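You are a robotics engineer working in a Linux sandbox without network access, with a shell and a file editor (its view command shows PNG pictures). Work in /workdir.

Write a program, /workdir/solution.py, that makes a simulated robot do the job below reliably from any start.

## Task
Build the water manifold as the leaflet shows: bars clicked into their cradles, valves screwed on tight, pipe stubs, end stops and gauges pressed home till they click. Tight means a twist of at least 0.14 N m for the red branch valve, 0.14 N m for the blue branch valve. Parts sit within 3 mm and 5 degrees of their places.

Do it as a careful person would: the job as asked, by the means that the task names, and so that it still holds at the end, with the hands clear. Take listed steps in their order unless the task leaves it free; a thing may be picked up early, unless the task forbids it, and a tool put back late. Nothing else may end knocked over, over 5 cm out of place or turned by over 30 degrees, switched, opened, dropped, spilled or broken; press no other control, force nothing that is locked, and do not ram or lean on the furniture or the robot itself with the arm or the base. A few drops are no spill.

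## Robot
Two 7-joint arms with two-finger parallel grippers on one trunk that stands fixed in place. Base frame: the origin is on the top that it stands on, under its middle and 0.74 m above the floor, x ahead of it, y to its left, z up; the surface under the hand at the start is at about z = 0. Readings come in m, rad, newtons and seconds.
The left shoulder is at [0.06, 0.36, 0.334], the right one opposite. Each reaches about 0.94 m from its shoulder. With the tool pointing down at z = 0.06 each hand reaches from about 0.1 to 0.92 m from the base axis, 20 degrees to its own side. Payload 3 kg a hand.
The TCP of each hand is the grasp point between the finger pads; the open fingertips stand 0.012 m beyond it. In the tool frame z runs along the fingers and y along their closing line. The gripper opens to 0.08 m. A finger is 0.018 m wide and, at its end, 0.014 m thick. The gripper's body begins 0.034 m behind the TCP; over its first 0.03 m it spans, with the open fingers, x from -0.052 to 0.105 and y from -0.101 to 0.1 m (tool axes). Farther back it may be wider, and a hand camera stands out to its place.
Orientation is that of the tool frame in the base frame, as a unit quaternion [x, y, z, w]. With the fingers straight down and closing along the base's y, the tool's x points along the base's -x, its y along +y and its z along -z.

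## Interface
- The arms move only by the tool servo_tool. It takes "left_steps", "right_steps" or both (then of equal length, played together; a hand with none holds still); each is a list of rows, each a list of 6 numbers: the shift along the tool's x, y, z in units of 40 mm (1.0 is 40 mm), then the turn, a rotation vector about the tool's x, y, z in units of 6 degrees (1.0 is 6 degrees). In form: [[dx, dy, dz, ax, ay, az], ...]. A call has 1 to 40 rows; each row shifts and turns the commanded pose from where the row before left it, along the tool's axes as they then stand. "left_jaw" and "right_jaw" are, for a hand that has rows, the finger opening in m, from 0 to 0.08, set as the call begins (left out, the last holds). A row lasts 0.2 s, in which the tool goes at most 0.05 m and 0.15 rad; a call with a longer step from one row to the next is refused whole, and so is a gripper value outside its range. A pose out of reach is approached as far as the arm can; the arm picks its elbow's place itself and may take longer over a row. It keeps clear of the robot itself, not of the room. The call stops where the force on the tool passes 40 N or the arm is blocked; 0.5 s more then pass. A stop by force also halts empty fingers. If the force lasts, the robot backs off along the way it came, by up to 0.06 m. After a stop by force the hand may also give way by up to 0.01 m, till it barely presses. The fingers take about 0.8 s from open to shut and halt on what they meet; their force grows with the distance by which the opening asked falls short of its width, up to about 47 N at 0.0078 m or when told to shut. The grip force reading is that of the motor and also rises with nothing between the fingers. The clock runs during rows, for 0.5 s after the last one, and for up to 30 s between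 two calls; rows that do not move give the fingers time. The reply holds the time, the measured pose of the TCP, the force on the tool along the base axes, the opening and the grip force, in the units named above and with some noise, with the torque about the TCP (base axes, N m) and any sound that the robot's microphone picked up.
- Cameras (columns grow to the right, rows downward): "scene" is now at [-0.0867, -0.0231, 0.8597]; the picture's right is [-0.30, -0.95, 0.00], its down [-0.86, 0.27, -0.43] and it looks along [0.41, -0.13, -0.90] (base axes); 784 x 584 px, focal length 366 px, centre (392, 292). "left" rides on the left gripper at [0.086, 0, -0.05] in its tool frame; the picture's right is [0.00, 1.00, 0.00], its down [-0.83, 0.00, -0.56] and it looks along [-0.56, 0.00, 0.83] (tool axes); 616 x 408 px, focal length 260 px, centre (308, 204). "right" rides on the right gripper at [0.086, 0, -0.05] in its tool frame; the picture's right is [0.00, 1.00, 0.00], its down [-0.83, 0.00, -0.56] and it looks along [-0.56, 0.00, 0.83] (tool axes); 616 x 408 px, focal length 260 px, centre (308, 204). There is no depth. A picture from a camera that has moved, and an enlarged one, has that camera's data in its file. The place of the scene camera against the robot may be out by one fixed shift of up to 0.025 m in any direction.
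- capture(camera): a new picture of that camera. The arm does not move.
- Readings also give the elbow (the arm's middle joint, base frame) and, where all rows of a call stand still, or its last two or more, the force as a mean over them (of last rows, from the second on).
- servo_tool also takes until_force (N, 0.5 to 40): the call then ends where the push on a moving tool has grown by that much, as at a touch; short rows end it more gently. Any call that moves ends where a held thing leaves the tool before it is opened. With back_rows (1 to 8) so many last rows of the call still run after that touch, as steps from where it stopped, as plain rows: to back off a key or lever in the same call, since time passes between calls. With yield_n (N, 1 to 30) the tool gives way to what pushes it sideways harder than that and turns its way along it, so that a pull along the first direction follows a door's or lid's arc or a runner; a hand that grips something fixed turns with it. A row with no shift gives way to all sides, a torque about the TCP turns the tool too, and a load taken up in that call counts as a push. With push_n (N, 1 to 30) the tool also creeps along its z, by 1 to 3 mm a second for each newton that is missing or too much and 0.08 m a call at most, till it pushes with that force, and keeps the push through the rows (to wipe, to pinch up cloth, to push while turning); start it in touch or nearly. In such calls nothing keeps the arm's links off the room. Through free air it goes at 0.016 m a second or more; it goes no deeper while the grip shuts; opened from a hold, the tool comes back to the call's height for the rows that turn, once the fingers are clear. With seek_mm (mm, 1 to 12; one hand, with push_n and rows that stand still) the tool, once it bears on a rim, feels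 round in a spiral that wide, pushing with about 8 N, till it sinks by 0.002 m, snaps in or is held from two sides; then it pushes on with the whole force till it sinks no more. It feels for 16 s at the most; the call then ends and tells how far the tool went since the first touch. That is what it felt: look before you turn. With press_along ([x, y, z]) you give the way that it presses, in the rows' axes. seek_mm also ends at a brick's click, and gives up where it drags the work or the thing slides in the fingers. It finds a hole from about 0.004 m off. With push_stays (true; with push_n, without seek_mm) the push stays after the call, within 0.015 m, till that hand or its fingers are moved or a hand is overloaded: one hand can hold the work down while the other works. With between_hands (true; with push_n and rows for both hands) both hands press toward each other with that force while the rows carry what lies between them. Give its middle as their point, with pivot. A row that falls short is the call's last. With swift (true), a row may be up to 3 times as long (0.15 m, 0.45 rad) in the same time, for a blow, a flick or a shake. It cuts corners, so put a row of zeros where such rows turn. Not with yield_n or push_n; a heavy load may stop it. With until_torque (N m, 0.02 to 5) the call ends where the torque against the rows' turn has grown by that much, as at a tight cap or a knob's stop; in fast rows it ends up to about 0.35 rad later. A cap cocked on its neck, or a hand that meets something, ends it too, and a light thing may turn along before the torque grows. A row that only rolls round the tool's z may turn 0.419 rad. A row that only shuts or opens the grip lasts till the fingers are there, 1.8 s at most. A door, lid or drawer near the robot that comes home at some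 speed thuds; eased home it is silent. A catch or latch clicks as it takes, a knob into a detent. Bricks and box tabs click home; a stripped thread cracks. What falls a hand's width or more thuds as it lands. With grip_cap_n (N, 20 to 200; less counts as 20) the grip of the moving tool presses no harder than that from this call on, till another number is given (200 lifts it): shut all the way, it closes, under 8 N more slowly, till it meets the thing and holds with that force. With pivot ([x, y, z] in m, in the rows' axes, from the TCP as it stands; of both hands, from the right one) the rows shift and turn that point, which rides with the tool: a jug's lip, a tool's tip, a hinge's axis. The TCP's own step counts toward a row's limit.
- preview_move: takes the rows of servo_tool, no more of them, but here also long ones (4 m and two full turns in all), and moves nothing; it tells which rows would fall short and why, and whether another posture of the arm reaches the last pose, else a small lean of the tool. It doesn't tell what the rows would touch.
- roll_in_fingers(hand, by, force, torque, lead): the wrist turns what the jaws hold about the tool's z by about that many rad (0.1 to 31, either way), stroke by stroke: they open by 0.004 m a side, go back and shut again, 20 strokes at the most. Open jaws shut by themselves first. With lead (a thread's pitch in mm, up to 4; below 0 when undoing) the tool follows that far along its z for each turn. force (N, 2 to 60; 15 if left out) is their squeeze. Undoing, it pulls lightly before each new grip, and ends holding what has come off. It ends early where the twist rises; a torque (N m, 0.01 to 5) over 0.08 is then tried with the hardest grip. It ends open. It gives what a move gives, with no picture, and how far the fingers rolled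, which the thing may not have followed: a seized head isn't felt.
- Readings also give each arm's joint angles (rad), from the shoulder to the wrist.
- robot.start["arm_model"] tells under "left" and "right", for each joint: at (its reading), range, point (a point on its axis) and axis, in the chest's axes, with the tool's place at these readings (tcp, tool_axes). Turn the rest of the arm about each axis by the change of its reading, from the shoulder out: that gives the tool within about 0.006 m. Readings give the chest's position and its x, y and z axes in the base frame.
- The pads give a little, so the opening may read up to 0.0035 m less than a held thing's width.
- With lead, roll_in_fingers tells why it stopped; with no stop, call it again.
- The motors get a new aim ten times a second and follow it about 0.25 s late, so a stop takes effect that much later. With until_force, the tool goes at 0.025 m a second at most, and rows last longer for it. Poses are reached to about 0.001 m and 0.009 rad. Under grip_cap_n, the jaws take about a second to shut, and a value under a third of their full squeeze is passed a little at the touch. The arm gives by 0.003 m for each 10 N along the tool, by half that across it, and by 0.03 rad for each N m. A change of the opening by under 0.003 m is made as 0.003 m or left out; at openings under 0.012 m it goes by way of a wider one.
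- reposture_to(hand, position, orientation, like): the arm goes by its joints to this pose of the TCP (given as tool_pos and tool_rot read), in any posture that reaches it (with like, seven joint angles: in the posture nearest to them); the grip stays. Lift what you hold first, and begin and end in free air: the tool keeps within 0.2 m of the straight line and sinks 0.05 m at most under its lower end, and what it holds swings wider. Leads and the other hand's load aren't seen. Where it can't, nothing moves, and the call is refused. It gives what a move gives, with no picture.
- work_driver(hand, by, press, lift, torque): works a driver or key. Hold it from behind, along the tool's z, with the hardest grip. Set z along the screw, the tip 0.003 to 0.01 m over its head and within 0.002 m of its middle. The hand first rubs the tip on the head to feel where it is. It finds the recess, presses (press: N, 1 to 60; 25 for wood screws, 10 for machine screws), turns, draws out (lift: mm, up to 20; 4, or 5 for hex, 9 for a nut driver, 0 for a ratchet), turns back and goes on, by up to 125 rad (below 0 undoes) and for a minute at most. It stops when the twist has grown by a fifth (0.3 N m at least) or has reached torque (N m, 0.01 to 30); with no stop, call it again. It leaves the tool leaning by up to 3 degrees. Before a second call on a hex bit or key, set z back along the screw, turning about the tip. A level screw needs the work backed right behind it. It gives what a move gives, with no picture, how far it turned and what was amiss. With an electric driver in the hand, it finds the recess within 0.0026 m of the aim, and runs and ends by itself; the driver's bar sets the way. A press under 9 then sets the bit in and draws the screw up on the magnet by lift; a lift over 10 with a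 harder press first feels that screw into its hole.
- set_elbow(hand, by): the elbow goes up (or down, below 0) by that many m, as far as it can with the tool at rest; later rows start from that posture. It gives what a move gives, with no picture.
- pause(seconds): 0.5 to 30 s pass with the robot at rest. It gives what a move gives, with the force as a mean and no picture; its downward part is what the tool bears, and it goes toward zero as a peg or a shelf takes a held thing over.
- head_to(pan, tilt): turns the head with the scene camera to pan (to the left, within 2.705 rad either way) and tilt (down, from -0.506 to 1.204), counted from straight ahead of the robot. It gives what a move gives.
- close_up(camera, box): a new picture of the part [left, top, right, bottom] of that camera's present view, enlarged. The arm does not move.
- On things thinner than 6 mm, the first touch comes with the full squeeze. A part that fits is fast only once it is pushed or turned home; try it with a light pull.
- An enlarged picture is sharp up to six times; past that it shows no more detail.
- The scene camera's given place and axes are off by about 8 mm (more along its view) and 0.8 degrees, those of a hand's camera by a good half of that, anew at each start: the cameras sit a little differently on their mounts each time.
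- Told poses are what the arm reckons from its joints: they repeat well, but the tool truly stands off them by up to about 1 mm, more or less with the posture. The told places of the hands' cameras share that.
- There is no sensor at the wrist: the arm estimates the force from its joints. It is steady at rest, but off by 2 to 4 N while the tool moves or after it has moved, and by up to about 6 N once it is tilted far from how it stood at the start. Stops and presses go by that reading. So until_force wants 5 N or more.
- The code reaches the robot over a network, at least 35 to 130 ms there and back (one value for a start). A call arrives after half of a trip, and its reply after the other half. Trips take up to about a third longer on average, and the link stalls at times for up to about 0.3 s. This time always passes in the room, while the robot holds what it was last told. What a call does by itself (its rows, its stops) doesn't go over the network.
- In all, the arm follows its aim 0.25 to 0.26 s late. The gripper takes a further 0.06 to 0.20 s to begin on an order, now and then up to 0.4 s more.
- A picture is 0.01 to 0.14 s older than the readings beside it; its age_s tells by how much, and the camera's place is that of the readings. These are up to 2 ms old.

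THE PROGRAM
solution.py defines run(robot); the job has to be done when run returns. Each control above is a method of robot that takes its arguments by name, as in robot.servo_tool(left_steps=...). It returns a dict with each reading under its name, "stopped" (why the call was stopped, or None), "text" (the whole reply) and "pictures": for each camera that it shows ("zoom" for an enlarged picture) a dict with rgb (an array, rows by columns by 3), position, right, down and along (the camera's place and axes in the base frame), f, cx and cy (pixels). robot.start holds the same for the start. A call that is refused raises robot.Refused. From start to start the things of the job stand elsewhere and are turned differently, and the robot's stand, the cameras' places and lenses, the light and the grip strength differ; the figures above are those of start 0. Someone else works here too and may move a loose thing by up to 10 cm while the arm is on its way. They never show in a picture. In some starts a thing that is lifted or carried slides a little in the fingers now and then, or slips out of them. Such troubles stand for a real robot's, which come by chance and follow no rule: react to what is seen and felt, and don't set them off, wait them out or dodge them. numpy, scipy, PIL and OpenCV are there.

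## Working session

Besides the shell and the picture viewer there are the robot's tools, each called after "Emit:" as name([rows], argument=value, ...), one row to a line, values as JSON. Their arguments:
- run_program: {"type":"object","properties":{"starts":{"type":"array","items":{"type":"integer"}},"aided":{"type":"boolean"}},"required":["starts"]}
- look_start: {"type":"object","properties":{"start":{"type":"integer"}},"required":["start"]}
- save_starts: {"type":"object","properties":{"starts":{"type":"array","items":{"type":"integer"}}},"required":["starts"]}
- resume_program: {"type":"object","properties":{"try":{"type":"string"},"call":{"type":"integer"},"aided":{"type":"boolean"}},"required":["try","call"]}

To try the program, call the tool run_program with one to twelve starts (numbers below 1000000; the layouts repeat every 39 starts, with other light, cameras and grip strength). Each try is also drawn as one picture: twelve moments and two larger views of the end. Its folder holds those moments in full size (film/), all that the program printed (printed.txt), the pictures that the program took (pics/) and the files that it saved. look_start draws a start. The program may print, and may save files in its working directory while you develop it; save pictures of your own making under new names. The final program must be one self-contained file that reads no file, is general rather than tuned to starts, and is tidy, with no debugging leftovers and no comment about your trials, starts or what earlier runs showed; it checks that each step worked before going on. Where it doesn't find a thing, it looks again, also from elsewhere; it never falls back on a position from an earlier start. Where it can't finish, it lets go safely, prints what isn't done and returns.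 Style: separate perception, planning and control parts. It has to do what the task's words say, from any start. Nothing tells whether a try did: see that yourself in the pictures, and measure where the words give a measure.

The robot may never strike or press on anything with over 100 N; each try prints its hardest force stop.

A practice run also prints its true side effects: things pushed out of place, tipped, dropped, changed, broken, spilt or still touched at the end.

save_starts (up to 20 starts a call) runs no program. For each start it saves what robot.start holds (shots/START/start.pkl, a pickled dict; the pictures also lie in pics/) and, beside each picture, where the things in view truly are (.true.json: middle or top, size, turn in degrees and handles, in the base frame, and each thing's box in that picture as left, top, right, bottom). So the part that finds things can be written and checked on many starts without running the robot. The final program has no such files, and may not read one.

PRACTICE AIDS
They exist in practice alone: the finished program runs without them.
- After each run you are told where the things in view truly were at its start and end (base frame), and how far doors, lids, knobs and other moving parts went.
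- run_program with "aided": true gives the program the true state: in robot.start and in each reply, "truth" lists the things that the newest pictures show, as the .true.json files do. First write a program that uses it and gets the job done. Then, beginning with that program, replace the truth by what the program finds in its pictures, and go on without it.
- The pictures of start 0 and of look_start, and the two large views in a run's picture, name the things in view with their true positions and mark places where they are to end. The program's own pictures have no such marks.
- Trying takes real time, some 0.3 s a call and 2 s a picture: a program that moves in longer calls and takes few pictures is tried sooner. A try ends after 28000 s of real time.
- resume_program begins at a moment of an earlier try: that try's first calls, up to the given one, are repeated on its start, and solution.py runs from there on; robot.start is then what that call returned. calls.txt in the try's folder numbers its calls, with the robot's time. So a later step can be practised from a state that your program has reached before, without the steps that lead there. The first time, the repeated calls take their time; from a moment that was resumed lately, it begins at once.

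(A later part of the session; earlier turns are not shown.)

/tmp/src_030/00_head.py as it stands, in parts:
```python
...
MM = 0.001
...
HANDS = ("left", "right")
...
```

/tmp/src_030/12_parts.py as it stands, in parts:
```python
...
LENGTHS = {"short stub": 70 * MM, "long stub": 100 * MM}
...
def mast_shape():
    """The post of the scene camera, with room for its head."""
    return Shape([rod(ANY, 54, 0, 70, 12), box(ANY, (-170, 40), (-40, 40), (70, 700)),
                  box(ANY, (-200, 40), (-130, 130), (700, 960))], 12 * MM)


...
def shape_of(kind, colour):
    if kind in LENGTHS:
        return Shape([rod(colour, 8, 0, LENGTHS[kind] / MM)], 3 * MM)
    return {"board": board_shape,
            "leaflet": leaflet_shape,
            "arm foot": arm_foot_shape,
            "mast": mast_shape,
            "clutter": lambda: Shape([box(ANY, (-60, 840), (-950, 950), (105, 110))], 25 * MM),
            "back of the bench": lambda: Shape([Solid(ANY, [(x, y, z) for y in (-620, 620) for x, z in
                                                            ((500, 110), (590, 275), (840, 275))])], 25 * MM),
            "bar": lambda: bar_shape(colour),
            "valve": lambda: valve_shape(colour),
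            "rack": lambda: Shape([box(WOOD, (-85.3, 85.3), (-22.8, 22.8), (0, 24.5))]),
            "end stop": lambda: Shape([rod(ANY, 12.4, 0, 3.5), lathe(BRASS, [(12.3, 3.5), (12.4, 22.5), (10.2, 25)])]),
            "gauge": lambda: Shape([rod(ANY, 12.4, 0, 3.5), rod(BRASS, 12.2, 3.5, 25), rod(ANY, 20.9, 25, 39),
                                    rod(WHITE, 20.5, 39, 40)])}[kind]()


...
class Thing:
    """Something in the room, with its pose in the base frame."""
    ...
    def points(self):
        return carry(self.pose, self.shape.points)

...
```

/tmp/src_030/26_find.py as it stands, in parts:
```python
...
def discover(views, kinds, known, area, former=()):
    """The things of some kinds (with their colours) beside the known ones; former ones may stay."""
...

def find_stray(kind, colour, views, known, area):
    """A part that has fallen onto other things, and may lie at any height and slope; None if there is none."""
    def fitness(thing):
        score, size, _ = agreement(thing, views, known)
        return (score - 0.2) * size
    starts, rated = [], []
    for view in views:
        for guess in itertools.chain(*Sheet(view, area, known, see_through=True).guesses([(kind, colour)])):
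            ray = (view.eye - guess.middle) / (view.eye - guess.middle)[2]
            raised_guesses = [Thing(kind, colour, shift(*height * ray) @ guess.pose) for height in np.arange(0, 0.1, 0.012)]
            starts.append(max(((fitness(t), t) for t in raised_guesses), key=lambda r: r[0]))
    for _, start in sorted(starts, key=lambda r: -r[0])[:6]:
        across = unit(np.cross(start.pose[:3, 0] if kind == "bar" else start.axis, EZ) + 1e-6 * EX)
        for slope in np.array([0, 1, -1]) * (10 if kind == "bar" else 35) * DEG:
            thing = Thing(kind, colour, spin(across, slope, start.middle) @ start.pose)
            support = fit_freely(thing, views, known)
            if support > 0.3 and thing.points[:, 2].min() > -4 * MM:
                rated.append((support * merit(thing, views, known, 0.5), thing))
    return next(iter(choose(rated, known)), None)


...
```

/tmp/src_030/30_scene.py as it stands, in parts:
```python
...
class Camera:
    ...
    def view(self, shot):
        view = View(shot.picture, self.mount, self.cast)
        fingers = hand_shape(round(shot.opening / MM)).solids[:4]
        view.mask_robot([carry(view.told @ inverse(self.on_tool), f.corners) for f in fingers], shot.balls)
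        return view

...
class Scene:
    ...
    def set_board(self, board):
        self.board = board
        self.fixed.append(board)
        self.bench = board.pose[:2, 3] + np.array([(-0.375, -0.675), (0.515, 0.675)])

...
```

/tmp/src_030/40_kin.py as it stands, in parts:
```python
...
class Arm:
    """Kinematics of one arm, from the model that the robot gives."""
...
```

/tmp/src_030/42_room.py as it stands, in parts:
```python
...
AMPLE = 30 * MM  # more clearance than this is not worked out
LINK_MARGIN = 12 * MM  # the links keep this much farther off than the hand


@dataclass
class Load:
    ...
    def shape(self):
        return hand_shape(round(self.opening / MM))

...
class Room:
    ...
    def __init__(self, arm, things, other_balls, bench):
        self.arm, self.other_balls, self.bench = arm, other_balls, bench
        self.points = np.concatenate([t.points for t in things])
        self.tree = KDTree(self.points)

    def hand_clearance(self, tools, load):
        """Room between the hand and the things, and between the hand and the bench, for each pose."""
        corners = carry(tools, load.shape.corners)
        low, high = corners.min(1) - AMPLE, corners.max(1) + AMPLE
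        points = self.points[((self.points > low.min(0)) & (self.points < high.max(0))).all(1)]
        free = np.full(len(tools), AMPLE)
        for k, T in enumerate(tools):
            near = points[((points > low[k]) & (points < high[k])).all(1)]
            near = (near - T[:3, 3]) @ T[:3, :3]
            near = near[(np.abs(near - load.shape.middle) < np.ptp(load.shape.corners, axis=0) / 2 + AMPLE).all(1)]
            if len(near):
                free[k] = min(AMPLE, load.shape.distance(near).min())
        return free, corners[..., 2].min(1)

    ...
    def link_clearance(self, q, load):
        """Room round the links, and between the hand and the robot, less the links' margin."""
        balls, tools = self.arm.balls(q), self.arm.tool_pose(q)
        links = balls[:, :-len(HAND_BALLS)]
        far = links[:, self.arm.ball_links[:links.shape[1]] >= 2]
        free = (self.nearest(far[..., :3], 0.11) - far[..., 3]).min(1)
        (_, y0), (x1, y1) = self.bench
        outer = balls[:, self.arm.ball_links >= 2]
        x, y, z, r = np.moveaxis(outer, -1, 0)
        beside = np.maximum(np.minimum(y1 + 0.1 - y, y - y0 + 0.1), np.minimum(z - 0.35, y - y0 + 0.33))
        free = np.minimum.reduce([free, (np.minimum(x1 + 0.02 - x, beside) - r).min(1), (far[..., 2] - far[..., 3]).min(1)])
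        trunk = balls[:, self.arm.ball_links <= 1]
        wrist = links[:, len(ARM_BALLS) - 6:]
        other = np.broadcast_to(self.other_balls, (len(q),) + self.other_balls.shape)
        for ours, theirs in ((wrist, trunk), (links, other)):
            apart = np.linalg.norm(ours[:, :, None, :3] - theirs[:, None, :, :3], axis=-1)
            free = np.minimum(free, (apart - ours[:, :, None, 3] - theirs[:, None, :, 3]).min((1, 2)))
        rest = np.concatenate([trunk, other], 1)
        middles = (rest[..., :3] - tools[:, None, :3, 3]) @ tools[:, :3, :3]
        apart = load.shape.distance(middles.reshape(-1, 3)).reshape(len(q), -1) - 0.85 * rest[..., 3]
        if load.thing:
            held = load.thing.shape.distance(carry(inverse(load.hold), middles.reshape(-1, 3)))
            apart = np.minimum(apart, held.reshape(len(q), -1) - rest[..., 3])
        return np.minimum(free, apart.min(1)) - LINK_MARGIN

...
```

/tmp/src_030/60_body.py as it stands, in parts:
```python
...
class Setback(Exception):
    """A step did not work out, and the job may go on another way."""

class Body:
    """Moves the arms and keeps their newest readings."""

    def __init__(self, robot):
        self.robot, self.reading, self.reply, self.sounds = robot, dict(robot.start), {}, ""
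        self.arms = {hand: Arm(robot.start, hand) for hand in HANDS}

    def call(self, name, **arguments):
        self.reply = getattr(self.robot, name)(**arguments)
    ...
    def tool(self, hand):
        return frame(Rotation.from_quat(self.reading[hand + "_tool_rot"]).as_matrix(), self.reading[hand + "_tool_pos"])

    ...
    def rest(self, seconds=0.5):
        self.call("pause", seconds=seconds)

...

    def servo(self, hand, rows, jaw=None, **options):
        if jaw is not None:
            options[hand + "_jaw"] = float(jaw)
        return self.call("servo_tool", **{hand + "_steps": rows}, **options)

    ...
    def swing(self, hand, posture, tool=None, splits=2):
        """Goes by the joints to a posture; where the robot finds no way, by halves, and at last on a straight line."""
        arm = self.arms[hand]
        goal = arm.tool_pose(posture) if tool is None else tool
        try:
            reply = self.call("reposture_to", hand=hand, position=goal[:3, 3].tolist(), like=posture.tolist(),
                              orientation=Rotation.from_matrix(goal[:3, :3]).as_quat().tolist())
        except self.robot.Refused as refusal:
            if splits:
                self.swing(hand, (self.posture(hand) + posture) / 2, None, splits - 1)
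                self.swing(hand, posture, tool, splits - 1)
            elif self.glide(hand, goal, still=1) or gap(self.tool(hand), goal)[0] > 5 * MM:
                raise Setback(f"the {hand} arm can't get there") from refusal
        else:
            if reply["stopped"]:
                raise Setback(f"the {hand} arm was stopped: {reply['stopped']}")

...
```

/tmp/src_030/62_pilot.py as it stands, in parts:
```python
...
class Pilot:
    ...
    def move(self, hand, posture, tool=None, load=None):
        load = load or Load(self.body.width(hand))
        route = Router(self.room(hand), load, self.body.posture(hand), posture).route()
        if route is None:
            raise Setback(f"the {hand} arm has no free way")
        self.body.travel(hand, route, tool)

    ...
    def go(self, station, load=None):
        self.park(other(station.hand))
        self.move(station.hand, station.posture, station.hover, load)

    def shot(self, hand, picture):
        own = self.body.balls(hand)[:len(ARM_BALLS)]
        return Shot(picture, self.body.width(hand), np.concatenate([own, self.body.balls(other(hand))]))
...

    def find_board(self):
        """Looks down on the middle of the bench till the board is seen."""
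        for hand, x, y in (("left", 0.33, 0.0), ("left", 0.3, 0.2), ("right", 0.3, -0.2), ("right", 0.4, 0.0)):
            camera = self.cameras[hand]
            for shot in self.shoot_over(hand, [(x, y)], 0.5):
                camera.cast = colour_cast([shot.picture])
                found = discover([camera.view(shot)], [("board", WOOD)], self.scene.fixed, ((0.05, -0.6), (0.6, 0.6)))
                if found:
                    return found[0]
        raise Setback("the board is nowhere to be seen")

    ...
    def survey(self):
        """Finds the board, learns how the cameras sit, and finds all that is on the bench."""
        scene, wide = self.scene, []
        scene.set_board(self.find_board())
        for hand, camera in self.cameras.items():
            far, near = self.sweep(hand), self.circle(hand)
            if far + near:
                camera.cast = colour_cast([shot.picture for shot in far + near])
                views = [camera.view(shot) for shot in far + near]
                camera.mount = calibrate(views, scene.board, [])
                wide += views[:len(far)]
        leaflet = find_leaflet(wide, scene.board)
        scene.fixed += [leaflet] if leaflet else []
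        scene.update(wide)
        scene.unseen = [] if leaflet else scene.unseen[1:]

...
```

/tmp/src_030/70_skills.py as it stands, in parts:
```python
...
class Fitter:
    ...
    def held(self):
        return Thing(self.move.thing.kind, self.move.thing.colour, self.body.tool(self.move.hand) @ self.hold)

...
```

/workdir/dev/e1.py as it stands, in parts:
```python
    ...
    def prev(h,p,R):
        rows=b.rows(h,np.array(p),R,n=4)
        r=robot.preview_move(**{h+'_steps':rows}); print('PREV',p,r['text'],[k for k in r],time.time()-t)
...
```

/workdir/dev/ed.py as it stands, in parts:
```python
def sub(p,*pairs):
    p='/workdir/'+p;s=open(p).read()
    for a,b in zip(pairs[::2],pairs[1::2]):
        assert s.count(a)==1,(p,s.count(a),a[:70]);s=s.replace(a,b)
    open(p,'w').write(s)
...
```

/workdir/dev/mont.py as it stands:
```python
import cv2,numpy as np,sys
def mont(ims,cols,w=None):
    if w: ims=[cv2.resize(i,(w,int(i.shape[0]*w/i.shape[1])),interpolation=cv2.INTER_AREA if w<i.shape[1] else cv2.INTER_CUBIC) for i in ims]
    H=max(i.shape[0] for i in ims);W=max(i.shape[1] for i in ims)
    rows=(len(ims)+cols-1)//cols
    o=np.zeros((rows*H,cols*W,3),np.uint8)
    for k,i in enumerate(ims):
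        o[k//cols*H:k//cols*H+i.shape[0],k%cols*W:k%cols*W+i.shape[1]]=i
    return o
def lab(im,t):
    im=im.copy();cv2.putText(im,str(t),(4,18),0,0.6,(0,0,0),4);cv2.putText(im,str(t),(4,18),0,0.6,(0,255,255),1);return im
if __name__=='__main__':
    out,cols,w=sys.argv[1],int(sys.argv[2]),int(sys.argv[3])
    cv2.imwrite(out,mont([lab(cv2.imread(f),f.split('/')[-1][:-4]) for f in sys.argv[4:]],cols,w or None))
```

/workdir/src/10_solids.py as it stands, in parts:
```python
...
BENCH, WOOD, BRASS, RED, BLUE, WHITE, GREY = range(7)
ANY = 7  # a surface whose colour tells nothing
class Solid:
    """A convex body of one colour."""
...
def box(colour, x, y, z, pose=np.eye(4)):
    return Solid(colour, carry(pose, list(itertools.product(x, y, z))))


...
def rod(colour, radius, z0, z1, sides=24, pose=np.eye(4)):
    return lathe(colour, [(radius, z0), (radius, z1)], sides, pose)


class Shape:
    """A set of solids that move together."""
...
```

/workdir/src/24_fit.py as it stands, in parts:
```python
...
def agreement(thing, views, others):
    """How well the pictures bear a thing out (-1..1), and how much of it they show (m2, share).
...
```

View /workdir/v/a.png

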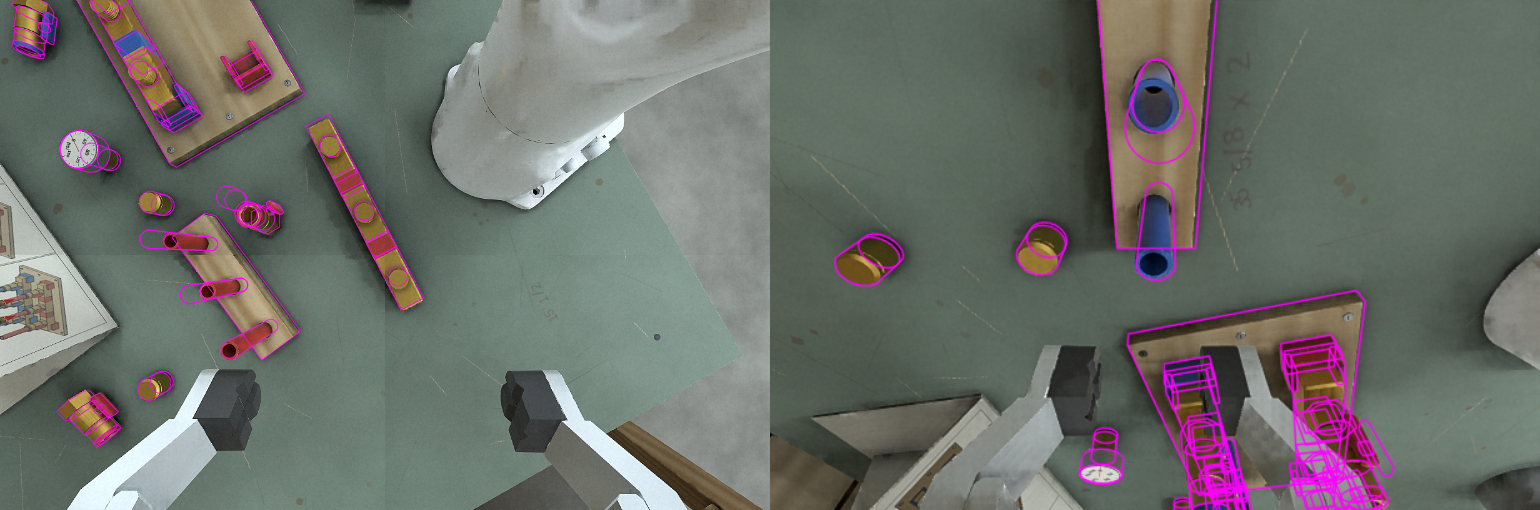

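```bash
cd /workdir; grep -B2 -A1 "pop" runs/030_start*/log.txt | cut -c10-200 | head -70; grep -n preview dev/x2.py; grep -h SEEK runs/030_start*/log.txt | wc -l;  grep -h "release at" runs/030_start*/log.txt | wc -l
```

```text
start0/log.txt- 436.1 #310     roll_ None heard None pos [362.0, -229.6, 105.4] F [-0.2, -0.8, -0.3] w 0.0375 rolled 18.85 7 M [0.2, -0.05, -0.03]
start0/log.txt- 523.8 #331   tighten False [0.08, 0.14, 0.14, 0.14, 0.14, 0.14, 0.15, 0.14, 0.15, 0.14, 0.15, 0.15, 0.15, 0.15, 0.15, 0.15, 0.15] open 0.18
start0/log.txt: 523.8 #332     roll_ it has come off its thread and is still held heard pop pos [360.9, -229.9, 105.0] F [-0.8, 0.5, -1.6] w 0.0241 rolled 0.0 1 M [0.02, -0.04, 0.11]
start0/log.txt- 535.1 #333     servo None heard snap pos [360.9, -230.0, 105.0] F [-0.8, 0.0, -1.6] w 0.0403

start1/log.txt- 648.5 #419     servo None heard snap pos [268.3, -250.5, 38.4] F [3.8, 1.6, -2.4] w 0.0281
start1/log.txt- 650.1 #419   press True F [1.0, 2.0, 13.0] zero [-0.0, 1.0, -6.0]
start1/log.txt: 650.1 #420     servo None heard pop pos [268.3, -250.4, 39.9] F [-2.9, 0.7, -5.8] w 0.0281
start1/log.txt- 651.7 #420   release at home+ [0.2, 0.2, 1.1] [0.1, 0.0, 0.0]

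start12/log.txt-1016.0 #552   aim part-nominal [0.1, 0.3, -0.0] tool [360.8, -150.9, 104.7]
start12/log.txt-1022.7 #558     servo stopped in row 1 (right hand): touch heard None pos [360.3, -150.8, 115.7] F [0.5, 0.6, -0.4] w 0.0228
start12/log.txt:1024.8 #560     servo stopped in row 1 (right hand): touch heard pop pos [361.2, -150.6, 108.4] F [3.8, 1.8, -4.0] w 0.0228
start12/log.txt-1028.8 #562   release at home+ [0.5, 0.7, 3.5] [0.1, -0.2, 0.0]

start12/log.txt-2668.6 #1342     roll_ the twist at the wrist rose to the torque asked for heard None pos [266.5, -70.0, 102.5] F [0.5, -0.1, -3.7] w 0.0574 rolled 0.035 2 M [0.05, 0.24, -0.0
start12/log.txt-2725.0 #1364   tighten False [-0.04, -0.13, 0.21, -0.03, 0.06, 0.02, -0.12, -0.13, 0.06, 0.12, -0.04, -0.03, -0.29, 0.07, -0.06, 0.14, -0.12] open -0.11
start12/log.txt:2725.0 #1365     roll_ it has come off its thread and is still held heard pop pos [269.4, -67.9, 101.8] F [1.1, 0.3, -3.1] w 0.0248 rolled 0.925 2 M [-0.05, -0.01, -0.24]
start12/log.txt-2772.8 #1387   tighten False [0.03, -0.22, -0.15, -0.24, -0.15, -0.12, 0.02, -0.26, -0.07, -0.17, -0.16, 0.17, 0.09, -0.15, -0.19, -0.07, -0.02] open -0.09

start19/log.txt- 467.0 #340     servo stopped in row 1 (left hand): touch heard None pos [363.5, -30.7, 116.5] F [-2.0, 0.8, -0.3] w 0.0229
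start19/log.txt- 469.1 #342     servo stopped in row 1 (left hand): touch heard None pos [363.6, -30.2, 116.0] F [-2.5, 1.5, -1.7] w 0.0227
start19/log.txt: 470.1 #343     servo None heard pop pos [362.2, -30.8, 110.5] F [0.9, 3.2, 3.8] w 0.0227
start19/log.txt- 487.6 #343   SEEK left 5.1 [-1.0, -0.7, 5.1]

start2/log.txt- 866.2 #523   tighten False [0.0, -0.18, -0.05, -0.02, 0.0, -0.07, -0.02, -0.04, -0.04, -0.01, -0.12, -0.13, -0.2, -0.02, -0.19, -0.14, -0.08] open -0.06
start2/log.txt- 866.2 #524     roll_ None heard None pos [361.3, -180.2, 99.4] F [-0.1, 2.1, 0.7] w 0.0388 rolled 2.496 3 M [-0.17, -0.02, -0.14]
start2/log.txt: 894.5 #526     servo None heard pop pos [363.0, -179.6, 99.5] F [-1.5, 3.3, 1.3] w 0.0241
start2/log.txt- 920.1 #545   tighten False [-0.09, -0.06, -0.14, -0.07, -0.04, -0.12, -0.04, -0.12, -0.12, -0.12, -0.08, -0.16, -0.07, -0.18, -0.11, -0.12, -0.16] open -0.19

start26/log.txt-1466.8 #862   tighten False [0.08, 0.07, 0.08, 0.08, 0.07, 0.08, 0.07, 0.08, 0.08, 0.08, 0.09, 0.07, 0.08, 0.07, 0.07, 0.07, 0.08] open 0.09
start26/log.txt-1466.8 #863     roll_ the twist at the wrist rose to the torque asked for heard None pos [311.3, -199.9, 101.9] F [-0.5, 1.0, -0.1] w 0.0585 rolled 0.209 2 M [-0.07, 0.08, 0.2
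start26/log.txt:1495.4 #865     servo e tool passed its limit at 46 N (the readings are from after the stop) heard pop pos [308.5, -211.9, 113.7] F [-1.1, 0.0, -0.7] w 0.0398
start26/log.txt-1499.9 #868     servo stopped in row 3 (left hand): the held thing left the tool heard None pos [306.3, -217.6, 116.1] F [0.3, -6.6, -1.3] w 0.0

start3/log.txt-1126.1 #642     roll_ None heard None pos [363.1, -170.5, 104.8] F [-0.2, 0.1, -0.8] w 0.0389 rolled 2.094 2 M [0.03, 0.04, -0.11]
start3/log.txt-1169.3 #663   tighten False [-0.04, 0.08, -0.17, -0.05, -0.03, 0.0, -0.08, 0.15, 0.0, -0.01, 0.07, -0.11, -0.01, -0.03, -0.07, 0.01, 0.01] open 0.0
start3/log.txt:1169.3 #664     roll_ it has come off its thread and is still held heard pop pos [362.5, -170.5, 104.5] F [-0.6, 0.9, 0.3] w 0.0246 rolled 0.0 1 M [-0.06, 0.05, -0.07]
start3/log.txt-1180.9 #665     servo None heard snap pos [362.5, -170.5, 104.5] F [0.0, 0.6, 0.4] w 0.0397

start3/log.txt-2334.4 #1232     servo stopped in row 1 (left hand): touch heard None pos [268.2, -250.5, 116.2] F [0.8, 0.4, 1.0] w 0.023
start3/log.txt-2336.5 #1234     servo stopped in row 1 (left hand): touch heard None pos [267.6, -250.5, 115.4] F [1.6, 0.7, 0.0] w 0.023
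start3/log.txt:2337.5 #1235     servo None heard pop pos [267.4, -249.4, 111.1] F [0.8, -2.2, 8.8] w 0.023
start3/log.txt-2355.1 #1235   SEEK left 6.9 [-0.5, 0.7, 6.9]

start6/log.txt-1250.5 #661   hold 0.78 [-0.0, 0.1, 0.1] [0.0, -0.0, -0.7]
start6/log.txt-1250.5 #661   aim part-nominal [0.5, -0.0, -0.0] tool [362.8, -149.7, 104.8]
start6/log.txt:1257.2 #667     servo stopped in row 1 (right hand): touch heard pop pos [361.9, -150.1, 110.2] F [-0.2, -0.6, -6.6] w 0.0244
start6/log.txt-1259.5 #669     servo stopped in row 1 (right hand): touch heard snap pos [362.7, -149.8, 110.5] F [0.6, 0.5, -1.5] w 0.0244

start9/log.txt-1648.2 #858   release at home+ [-0.2, -0.2, 7.6] [0.1, -0.1, -0.2]
start9/log.txt-1663.9 #868   valve 0.78 [-0.3, -0.6, 3.4] [-0.0, -0.0, 1.3]
start9/log.txt:1671.1 #873     roll_ it has come off its thread and is still held heard pop pos [268.9, -330.5, 109.3] F [2.3, -1.7, 2.9] w 0.0245 rolled 3.578 2 M [0.18, 0.25, 0.05]
start9/log.txt-1687.8 #874     servo None heard snap pos [268.9, -330.5, 109.3] F [1.5, -1.5, 0.9] w 0.0406

start9/log.txt-1750.2 #876     roll_ None heard None pos [268.4, -330.3, 106.6] F [0.5, -1.5, -0.2] w 0.0381 rolled 5.899 3 M [0.09, -0.02, 0.14]
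start9/log.txt-1808.0 #897   tighten False [0.08, 0.09, 0.07, 0.15, 0.18, 0.21, 0.11, 0.07, 0.06, -0.01, 0.09, 0.03, 0.04, -0.01, 0.12, 0.11, 0.06] open 0.01
start9/log.txt:1808.0 #898     roll_ it has come off its thread and is still held heard pop pos [267.7, -329.8, 105.4] F [2.2, 0.0, -0.2] w 0.0248 rolled 1.798 2 M [0.12, 0.11, -0.07]
start9/log.txt-1823.0 #899     servo None heard snap pos [267.6, -329.7, 105.3] F [1.0, -0.8, 0.2] w 0.0395
start9/log.txt-1851.5 #920   tighten False [0.11, 0.11, 0.09, 0.24, 0.13, 0.07, 0.21, 0.03, 0.23, 0.1, 0.3, 0.08, 0.18, -0.04, 0.01, 0.11, 0.21] open 0.12
start9/log.txt:1851.5 #921     roll_ it has come off its thread and is still held heard pop pos [269.0, -330.8, 104.2] F [1.5, -2.3, 11.2] w 0.0248 rolled 2.478 2 M [0.27, 0.19, 0.13]
start9/log.txt-1897.6 #943   tighten False [0.25, 0.26, 0.11, 0.03, 0.19, 0.14, 0.03, -0.01, 0.15, 0.0, 0.16, 0.13, 0.05, 0.08, 0.12, 0.19, 0.07] open 0.01
25:                try: r=robot.preview_move(**{hand+'_steps':np.array(rows).tolist()})
27
97
```

```bash
cd /workdir; sed -n 15,40p dev/x2.py; cat dev/ed.py; python3 - <<'E'
import sys;sys.path.insert(0,'dev')
from common import *
st=pickle.load(open('shots/0/start.pkl','rb'))
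for h in HANDS:
    a=Arm(st,h);print(a.axes[6]@a.tool[:3,2],a.low,a.high)
E
```

```text
            R=pointing_down(rnd.uniform(0,6.3))@rot(EY,rnd.choice([0,0,0,15,-15,30,-28,44])*DEG)
            body.set_jaws(hand,0.04)
            if not pilot.reach(hand,frame(R,p)[None]): continue
            k+=1;T=body.tool(hand)
            for j in range(8):
                z=rnd.choice([0.018,0.018,0.05,0.1,0.15]);a=az+rnd.uniform(-.35,.35)
                A=frame(T[:3,:3],c+.26*flat(a)+z*EZ);B=frame(T[:3,:3],c+.07*flat(a)+z*EZ)
                poses=np.r_[A[None],between(A,B,38)];rows=[];here=T
                for P in poses:
                    m=inverse(here)@P;rows.append([*m[:3,3]/.04,0,0,0]);here=P
                try: r=robot.preview_move(**{hand+'_steps':np.array(rows).tolist()})
                except robot.Refused as e: r={'text':'REF '+str(e)}
                r={a:b for a,b in r.items() if a!='pictures'}
                out.append((hand,which,body.posture(hand),body.posture(other(hand)),poses,r))
                if n<3: print(r);n+=1
    pickle.dump((out,{k:v for k,v in robot.start.items() if k!='pictures'}),open('prev.pkl','wb'))
    print(len(out))
def sub(p,*pairs):
    p='/workdir/'+p;s=open(p).read()
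    for a,b in zip(pairs[::2],pairs[1::2]):
        assert s.count(a)==1,(p,s.count(a),a[:70]);s=s.replace(a,b)
    open(p,'w').write(s)
def cut(p,start,end,new):
    p='/workdir/'+p;s=open(p).read();assert s.count(start)==1,(s.count(start),start);i=s.index(start);j=s.index(end,i+1) if end else len(s)
    open(p,'w').write(s[:i]+new+s[j:])
-1.0000000000000009 [-2.862 -1.728 -2.862  0.105 -2.862 -0.576 -3.648] [2.862 1.728 2.862 3.037 2.862 3.124 2.077]
0.999999999998908 [-2.862 -1.728 -2.862  0.105 -2.862 -0.576 -3.648] [2.862 1.728 2.862 3.037 2.862 3.124 2.077]
```

```bash
cd /workdir; python3 - <<'E'
import pickle
out,_=pickle.load(open('runs/031_start0/prev.pkl','rb'))
print(out[0][-1]);print([o[-1] for o in out if 'every row is in reach' in o[-1]['text']][:1])
E
cat > dev/p2.py <<'E'
from ed import *
# stubs with a bore; slimmer mast
sub('src/12_parts.py','''        return Shape([rod(colour, 8, 0, LENGTHS[kind] / MM)], 3 * MM)
''','''        length = LENGTHS[kind] / MM
        return Shape([rod(colour, 8, 0, length), rod(ANY, 6, -0.02, 1, 12), rod(ANY, 6, length - 1, length + 0.02, 12)], 3 * MM)
''','''    return Shape([rod(ANY, 54, 0, 70, 12), box(ANY, (-170, 40), (-40, 40), (70, 700)),
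                  box(ANY, (-200, 40), (-130, 130), (700, 960))], 12 * MM)
''','''    neck = Solid(ANY, [(x, y, z) for front, z in ((42, 70), (16, 220)) for x in (-170, front) for y in (-40, 40)])
    return Shape([rod(ANY, 54, 0, 70, 12), neck, box(ANY, (-170, 20), (-40, 40), (220, 700)),
                  box(ANY, (-200, 40), (-130, 130), (700, 960))], 12 * MM)
''')
# board needs its cradles
sub('src/26_find.py','''def find_stray(''','''def find_board(view, known):
    """The board in a view, told from other wood by its cradles; None if it isn't there."""
    for board in discover([view], [("board", WOOD)], known, ((0.05, -0.6), (0.6, 0.6))):
        score, _, shown = agreement(Thing("board", WOOD, board.pose, Shape(board.shape.solids[1:])), [view], known)
        if score > 0.5 and shown > 0.45:
            return board
    return None


def find_stray(''')
sub('src/62_pilot.py','''                found = discover([camera.view(shot)], [("board", WOOD)], self.scene.fixed, ((0.05, -0.6), (0.6, 0.6)))
                if found:
                    return found[0]
''','''                board = find_board(camera.view(shot), self.scene.fixed)
                if board:
                    return board
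''','''    def find_board(self):''','''    def seek_board(self):''','scene.set_board(self.find_board())','scene.set_board(self.seek_board())',
'''        self.move(station.hand, station.posture, station.hover, load)
''','''        self.move(station.hand, station.posture, station.hover, load)
        if station.lift and not self.body.reaches(station.hand, station.tool):
            raise OutOfReach(f"the {station.hand} hand can't get down there")
''')
sub('src/60_body.py','''class Body:''','''class OutOfReach(Setback):
    """The arm can't do what was planned; nothing has been touched."""


class Body:''','''raise Setback(f"the {hand} arm can't get there")''','''raise OutOfReach(f"the {hand} arm can't get there")''',
'''    def servo(self, hand''','''    def reaches(self, hand, goal):
        """Whether the robot itself deems a straight way to a pose possible."""
        rows = self.rows(hand, [goal], 0.02, 0.3)
        return f"{hand} hand would fall short" not in self.robot.preview_move(**{hand + "_steps": rows})

    def servo(self, hand''')
sub('src/62_pilot.py','''raise Setback(f"the {hand} arm has no free way")''','''raise OutOfReach(f"the {hand} arm has no free way")''')
# self clearance
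sub('src/42_room.py','''LINK_MARGIN = 12 * MM  # the links keep this much farther off than the hand
''','''LINK_MARGIN = 12 * MM  # the links keep this much farther off than the hand
SELF_MARGIN = 22 * MM  # the robot keeps this far from itself
ROUND_FOOT = Shape([rod(ANY, 99, 0, 250)], 8 * MM)  # and lets no hand this near to an arm's foot
''','''        self.tree = KDTree(self.points)
''','''        self.tree = KDTree(self.points)
        self.hand_points = np.concatenate([self.points] + [ROUND_FOOT.points + arm.foot * (1, side, 1) for side in (1, -1)])
''','''        points = self.points[((self.points > low.min(0)) & (self.points < high.max(0))).all(1)]
''','''        points = self.hand_points[((self.hand_points > low.min(0)) & (self.hand_points < high.max(0))).all(1)]
''','''        free = np.minimum.reduce([free, (np.minimum(x1 + 0.02 - x, beside) - r).min(1), (far[..., 2] - far[..., 3]).min(1)])
''','''        free = np.minimum.reduce([free, (np.minimum(x1 + 0.02 - x, beside) - r).min(1), (far[..., 2] - far[..., 3]).min(1)])
        free -= LINK_MARGIN
''','''(apart - ours[:, :, None, 3] - theirs[:, None, :, 3]).min((1, 2)))''','''(apart - ours[:, :, None, 3] - theirs[:, None, :, 3]).min((1, 2)) - SELF_MARGIN)''',
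'''.reshape(len(q), -1) - 0.85 * rest[..., 3]''','''.reshape(len(q), -1) - SELF_MARGIN''',
'''            apart = np.minimum(apart, held.reshape(len(q), -1) - rest[..., 3])
        return np.minimum(free, apart.min(1)) - LINK_MARGIN''','''            apart = np.minimum(apart, held.reshape(len(q), -1) - LINK_MARGIN)
        return np.minimum(free, (apart - rest[..., 3]).min(1))''')
E
cd dev; python3 p2.py; cat t_plan.py
```

```text
{'stopped': None, 'text': "left hand would fall short: row 22, 23, 24, 25, 26, 27, 28, 29, 30, 31, 32, 33, 34, 35, 36, 37, 38, 39 (row 22: the arm would meet the robot's body; short by 0.004 m and 0.0 rad; no clear posture reaches the last pose from here)", 'left hand would fall short': "row 22, 23, 24, 25, 26, 27, 28, 29, 30, 31, 32, 33, 34, 35, 36, 37, 38, 39 (row 22: the arm would meet the robot's body; short by 0.004 m and 0.0 rad; no clear posture reaches the last pose from here)"}
[{'stopped': None, 'text': 'every row is in reach', 'every row is in reach': ''}]
from common import *
def scene_of(s):
    start=pickle.load(open('/workdir/shots/%d/start.pkl'%s,'rb'));arms={h:Arm(start,h) for h in HANDS}
    sc=Scene([a.foot for a in arms.values()]);sc.unseen=[]
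    for t in [Thing(*t) for t in pickle.load(open('/workdir/v/scene%d.pkl'%s,'rb'))]:
        if t.kind=='board': sc.set_board(t)
        elif t.kind=='leaflet': sc.fixed.append(t)
        elif t.kind not in('mast','arm foot'): sc.loose.append(t)
    return arms,sc
def dry(arms,sc,only=None):
    post={h:PARKED for h in HANDS};P=Planner(arms,sc,post.get);P.postures=post;out=[]
    places=leaflet_steps(sc.board)
    for t in list(P.hemmed_in(places)):
        m=P.plan(t,None,without(sc.things,t),1);out.append('HEM %s %s'%(t,m and round(m.cost)))
        if m: m.thing.pose=m.target
    for place in places:
        if only and place.part.kind not in only: continue
        for k in range(5):
            t0=time.time();m=P.next_move(place);dt=time.time()-t0
            if m is None: out.append('FAIL '+str(place.part));sc.mounted.append(place.part);break
            out.append('%s%s%s %d>%d c%.0f%s'%(m.pick.hand[0].upper(),{RED:'r',BLUE:'b'}.get(m.thing.colour,''),m.thing.kind[:2],round(lean_of(m.pick.tool)/DEG)*np.sign(m.pick.tool[2,0]),round(lean_of(m.drop.tool)/DEG)*np.sign(m.drop.tool[2,0]),m.cost,' t%.0f'%dt if dt>8 else '')+{'mount':'','carry':'~','slide':' SLIDE'}[m.way])
            P.postures[m.pick.hand]=m.drop.posture;P.postures[other(m.pick.hand)]=PARKED
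            if m.way=='mount': sc.loose.remove(m.thing);sc.mounted.append(place.part);break
            m.thing.pose=m.target
    return out
if __name__=='__main__':
  for s in map(int,sys.argv[1:]):
    t0=time.time();out=dry(*scene_of(s),only=os.environ.get('ONLY','').split(',') if 'ONLY' in os.environ else None);print(s,round(time.time()-t0),' | '.join(out),flush=True)
```

```bash
cd /workdir; grep -ho "heard [^p]*p[^o].* pos\|heard .* pos" runs/0[23]*_start*/log.txt | sort | uniq -c; grep -h "heard" runs/030_start0/calls.txt | head -3; head -c 600 runs/030_start0/calls.txt
```

```text
    951 heard None pos
     13 heard pop pos
     64 heard snap pos
      2 heard thud pos
1 1.2 s reposture_to
2 2.8 s reposture_to
3 4.2 s reposture_to
4 6.1 s reposture_to
5 7.2 s pause
6 7.3 s close_up
7 7.3 s close_up
8 7.4 s close_up
9 7.5 s close_up
10 9.7 s reposture_to
11 10.8 s pause
12 10.8 s close_up
13 10.9 s close_up
14 11.0 s close_up
15 11.0 s close_up
16 13.0 s reposture_to
17 14.0 s pause
18 14.1 s close_up
19 14.2 s close_up
20 14.2 s close_up
21 14.3 s close_up
22 16.0 s reposture_to
23 17.1 s pause
24 17.1 s close_up
25 17.2 s close_up
26 17.3 s close_up
27 17.4 s close_up
28 19.5 s reposture_to
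29 20.6 s pause
30 20.7 s close_up
31 20.8 s close_up
32 20.8 s clo
```

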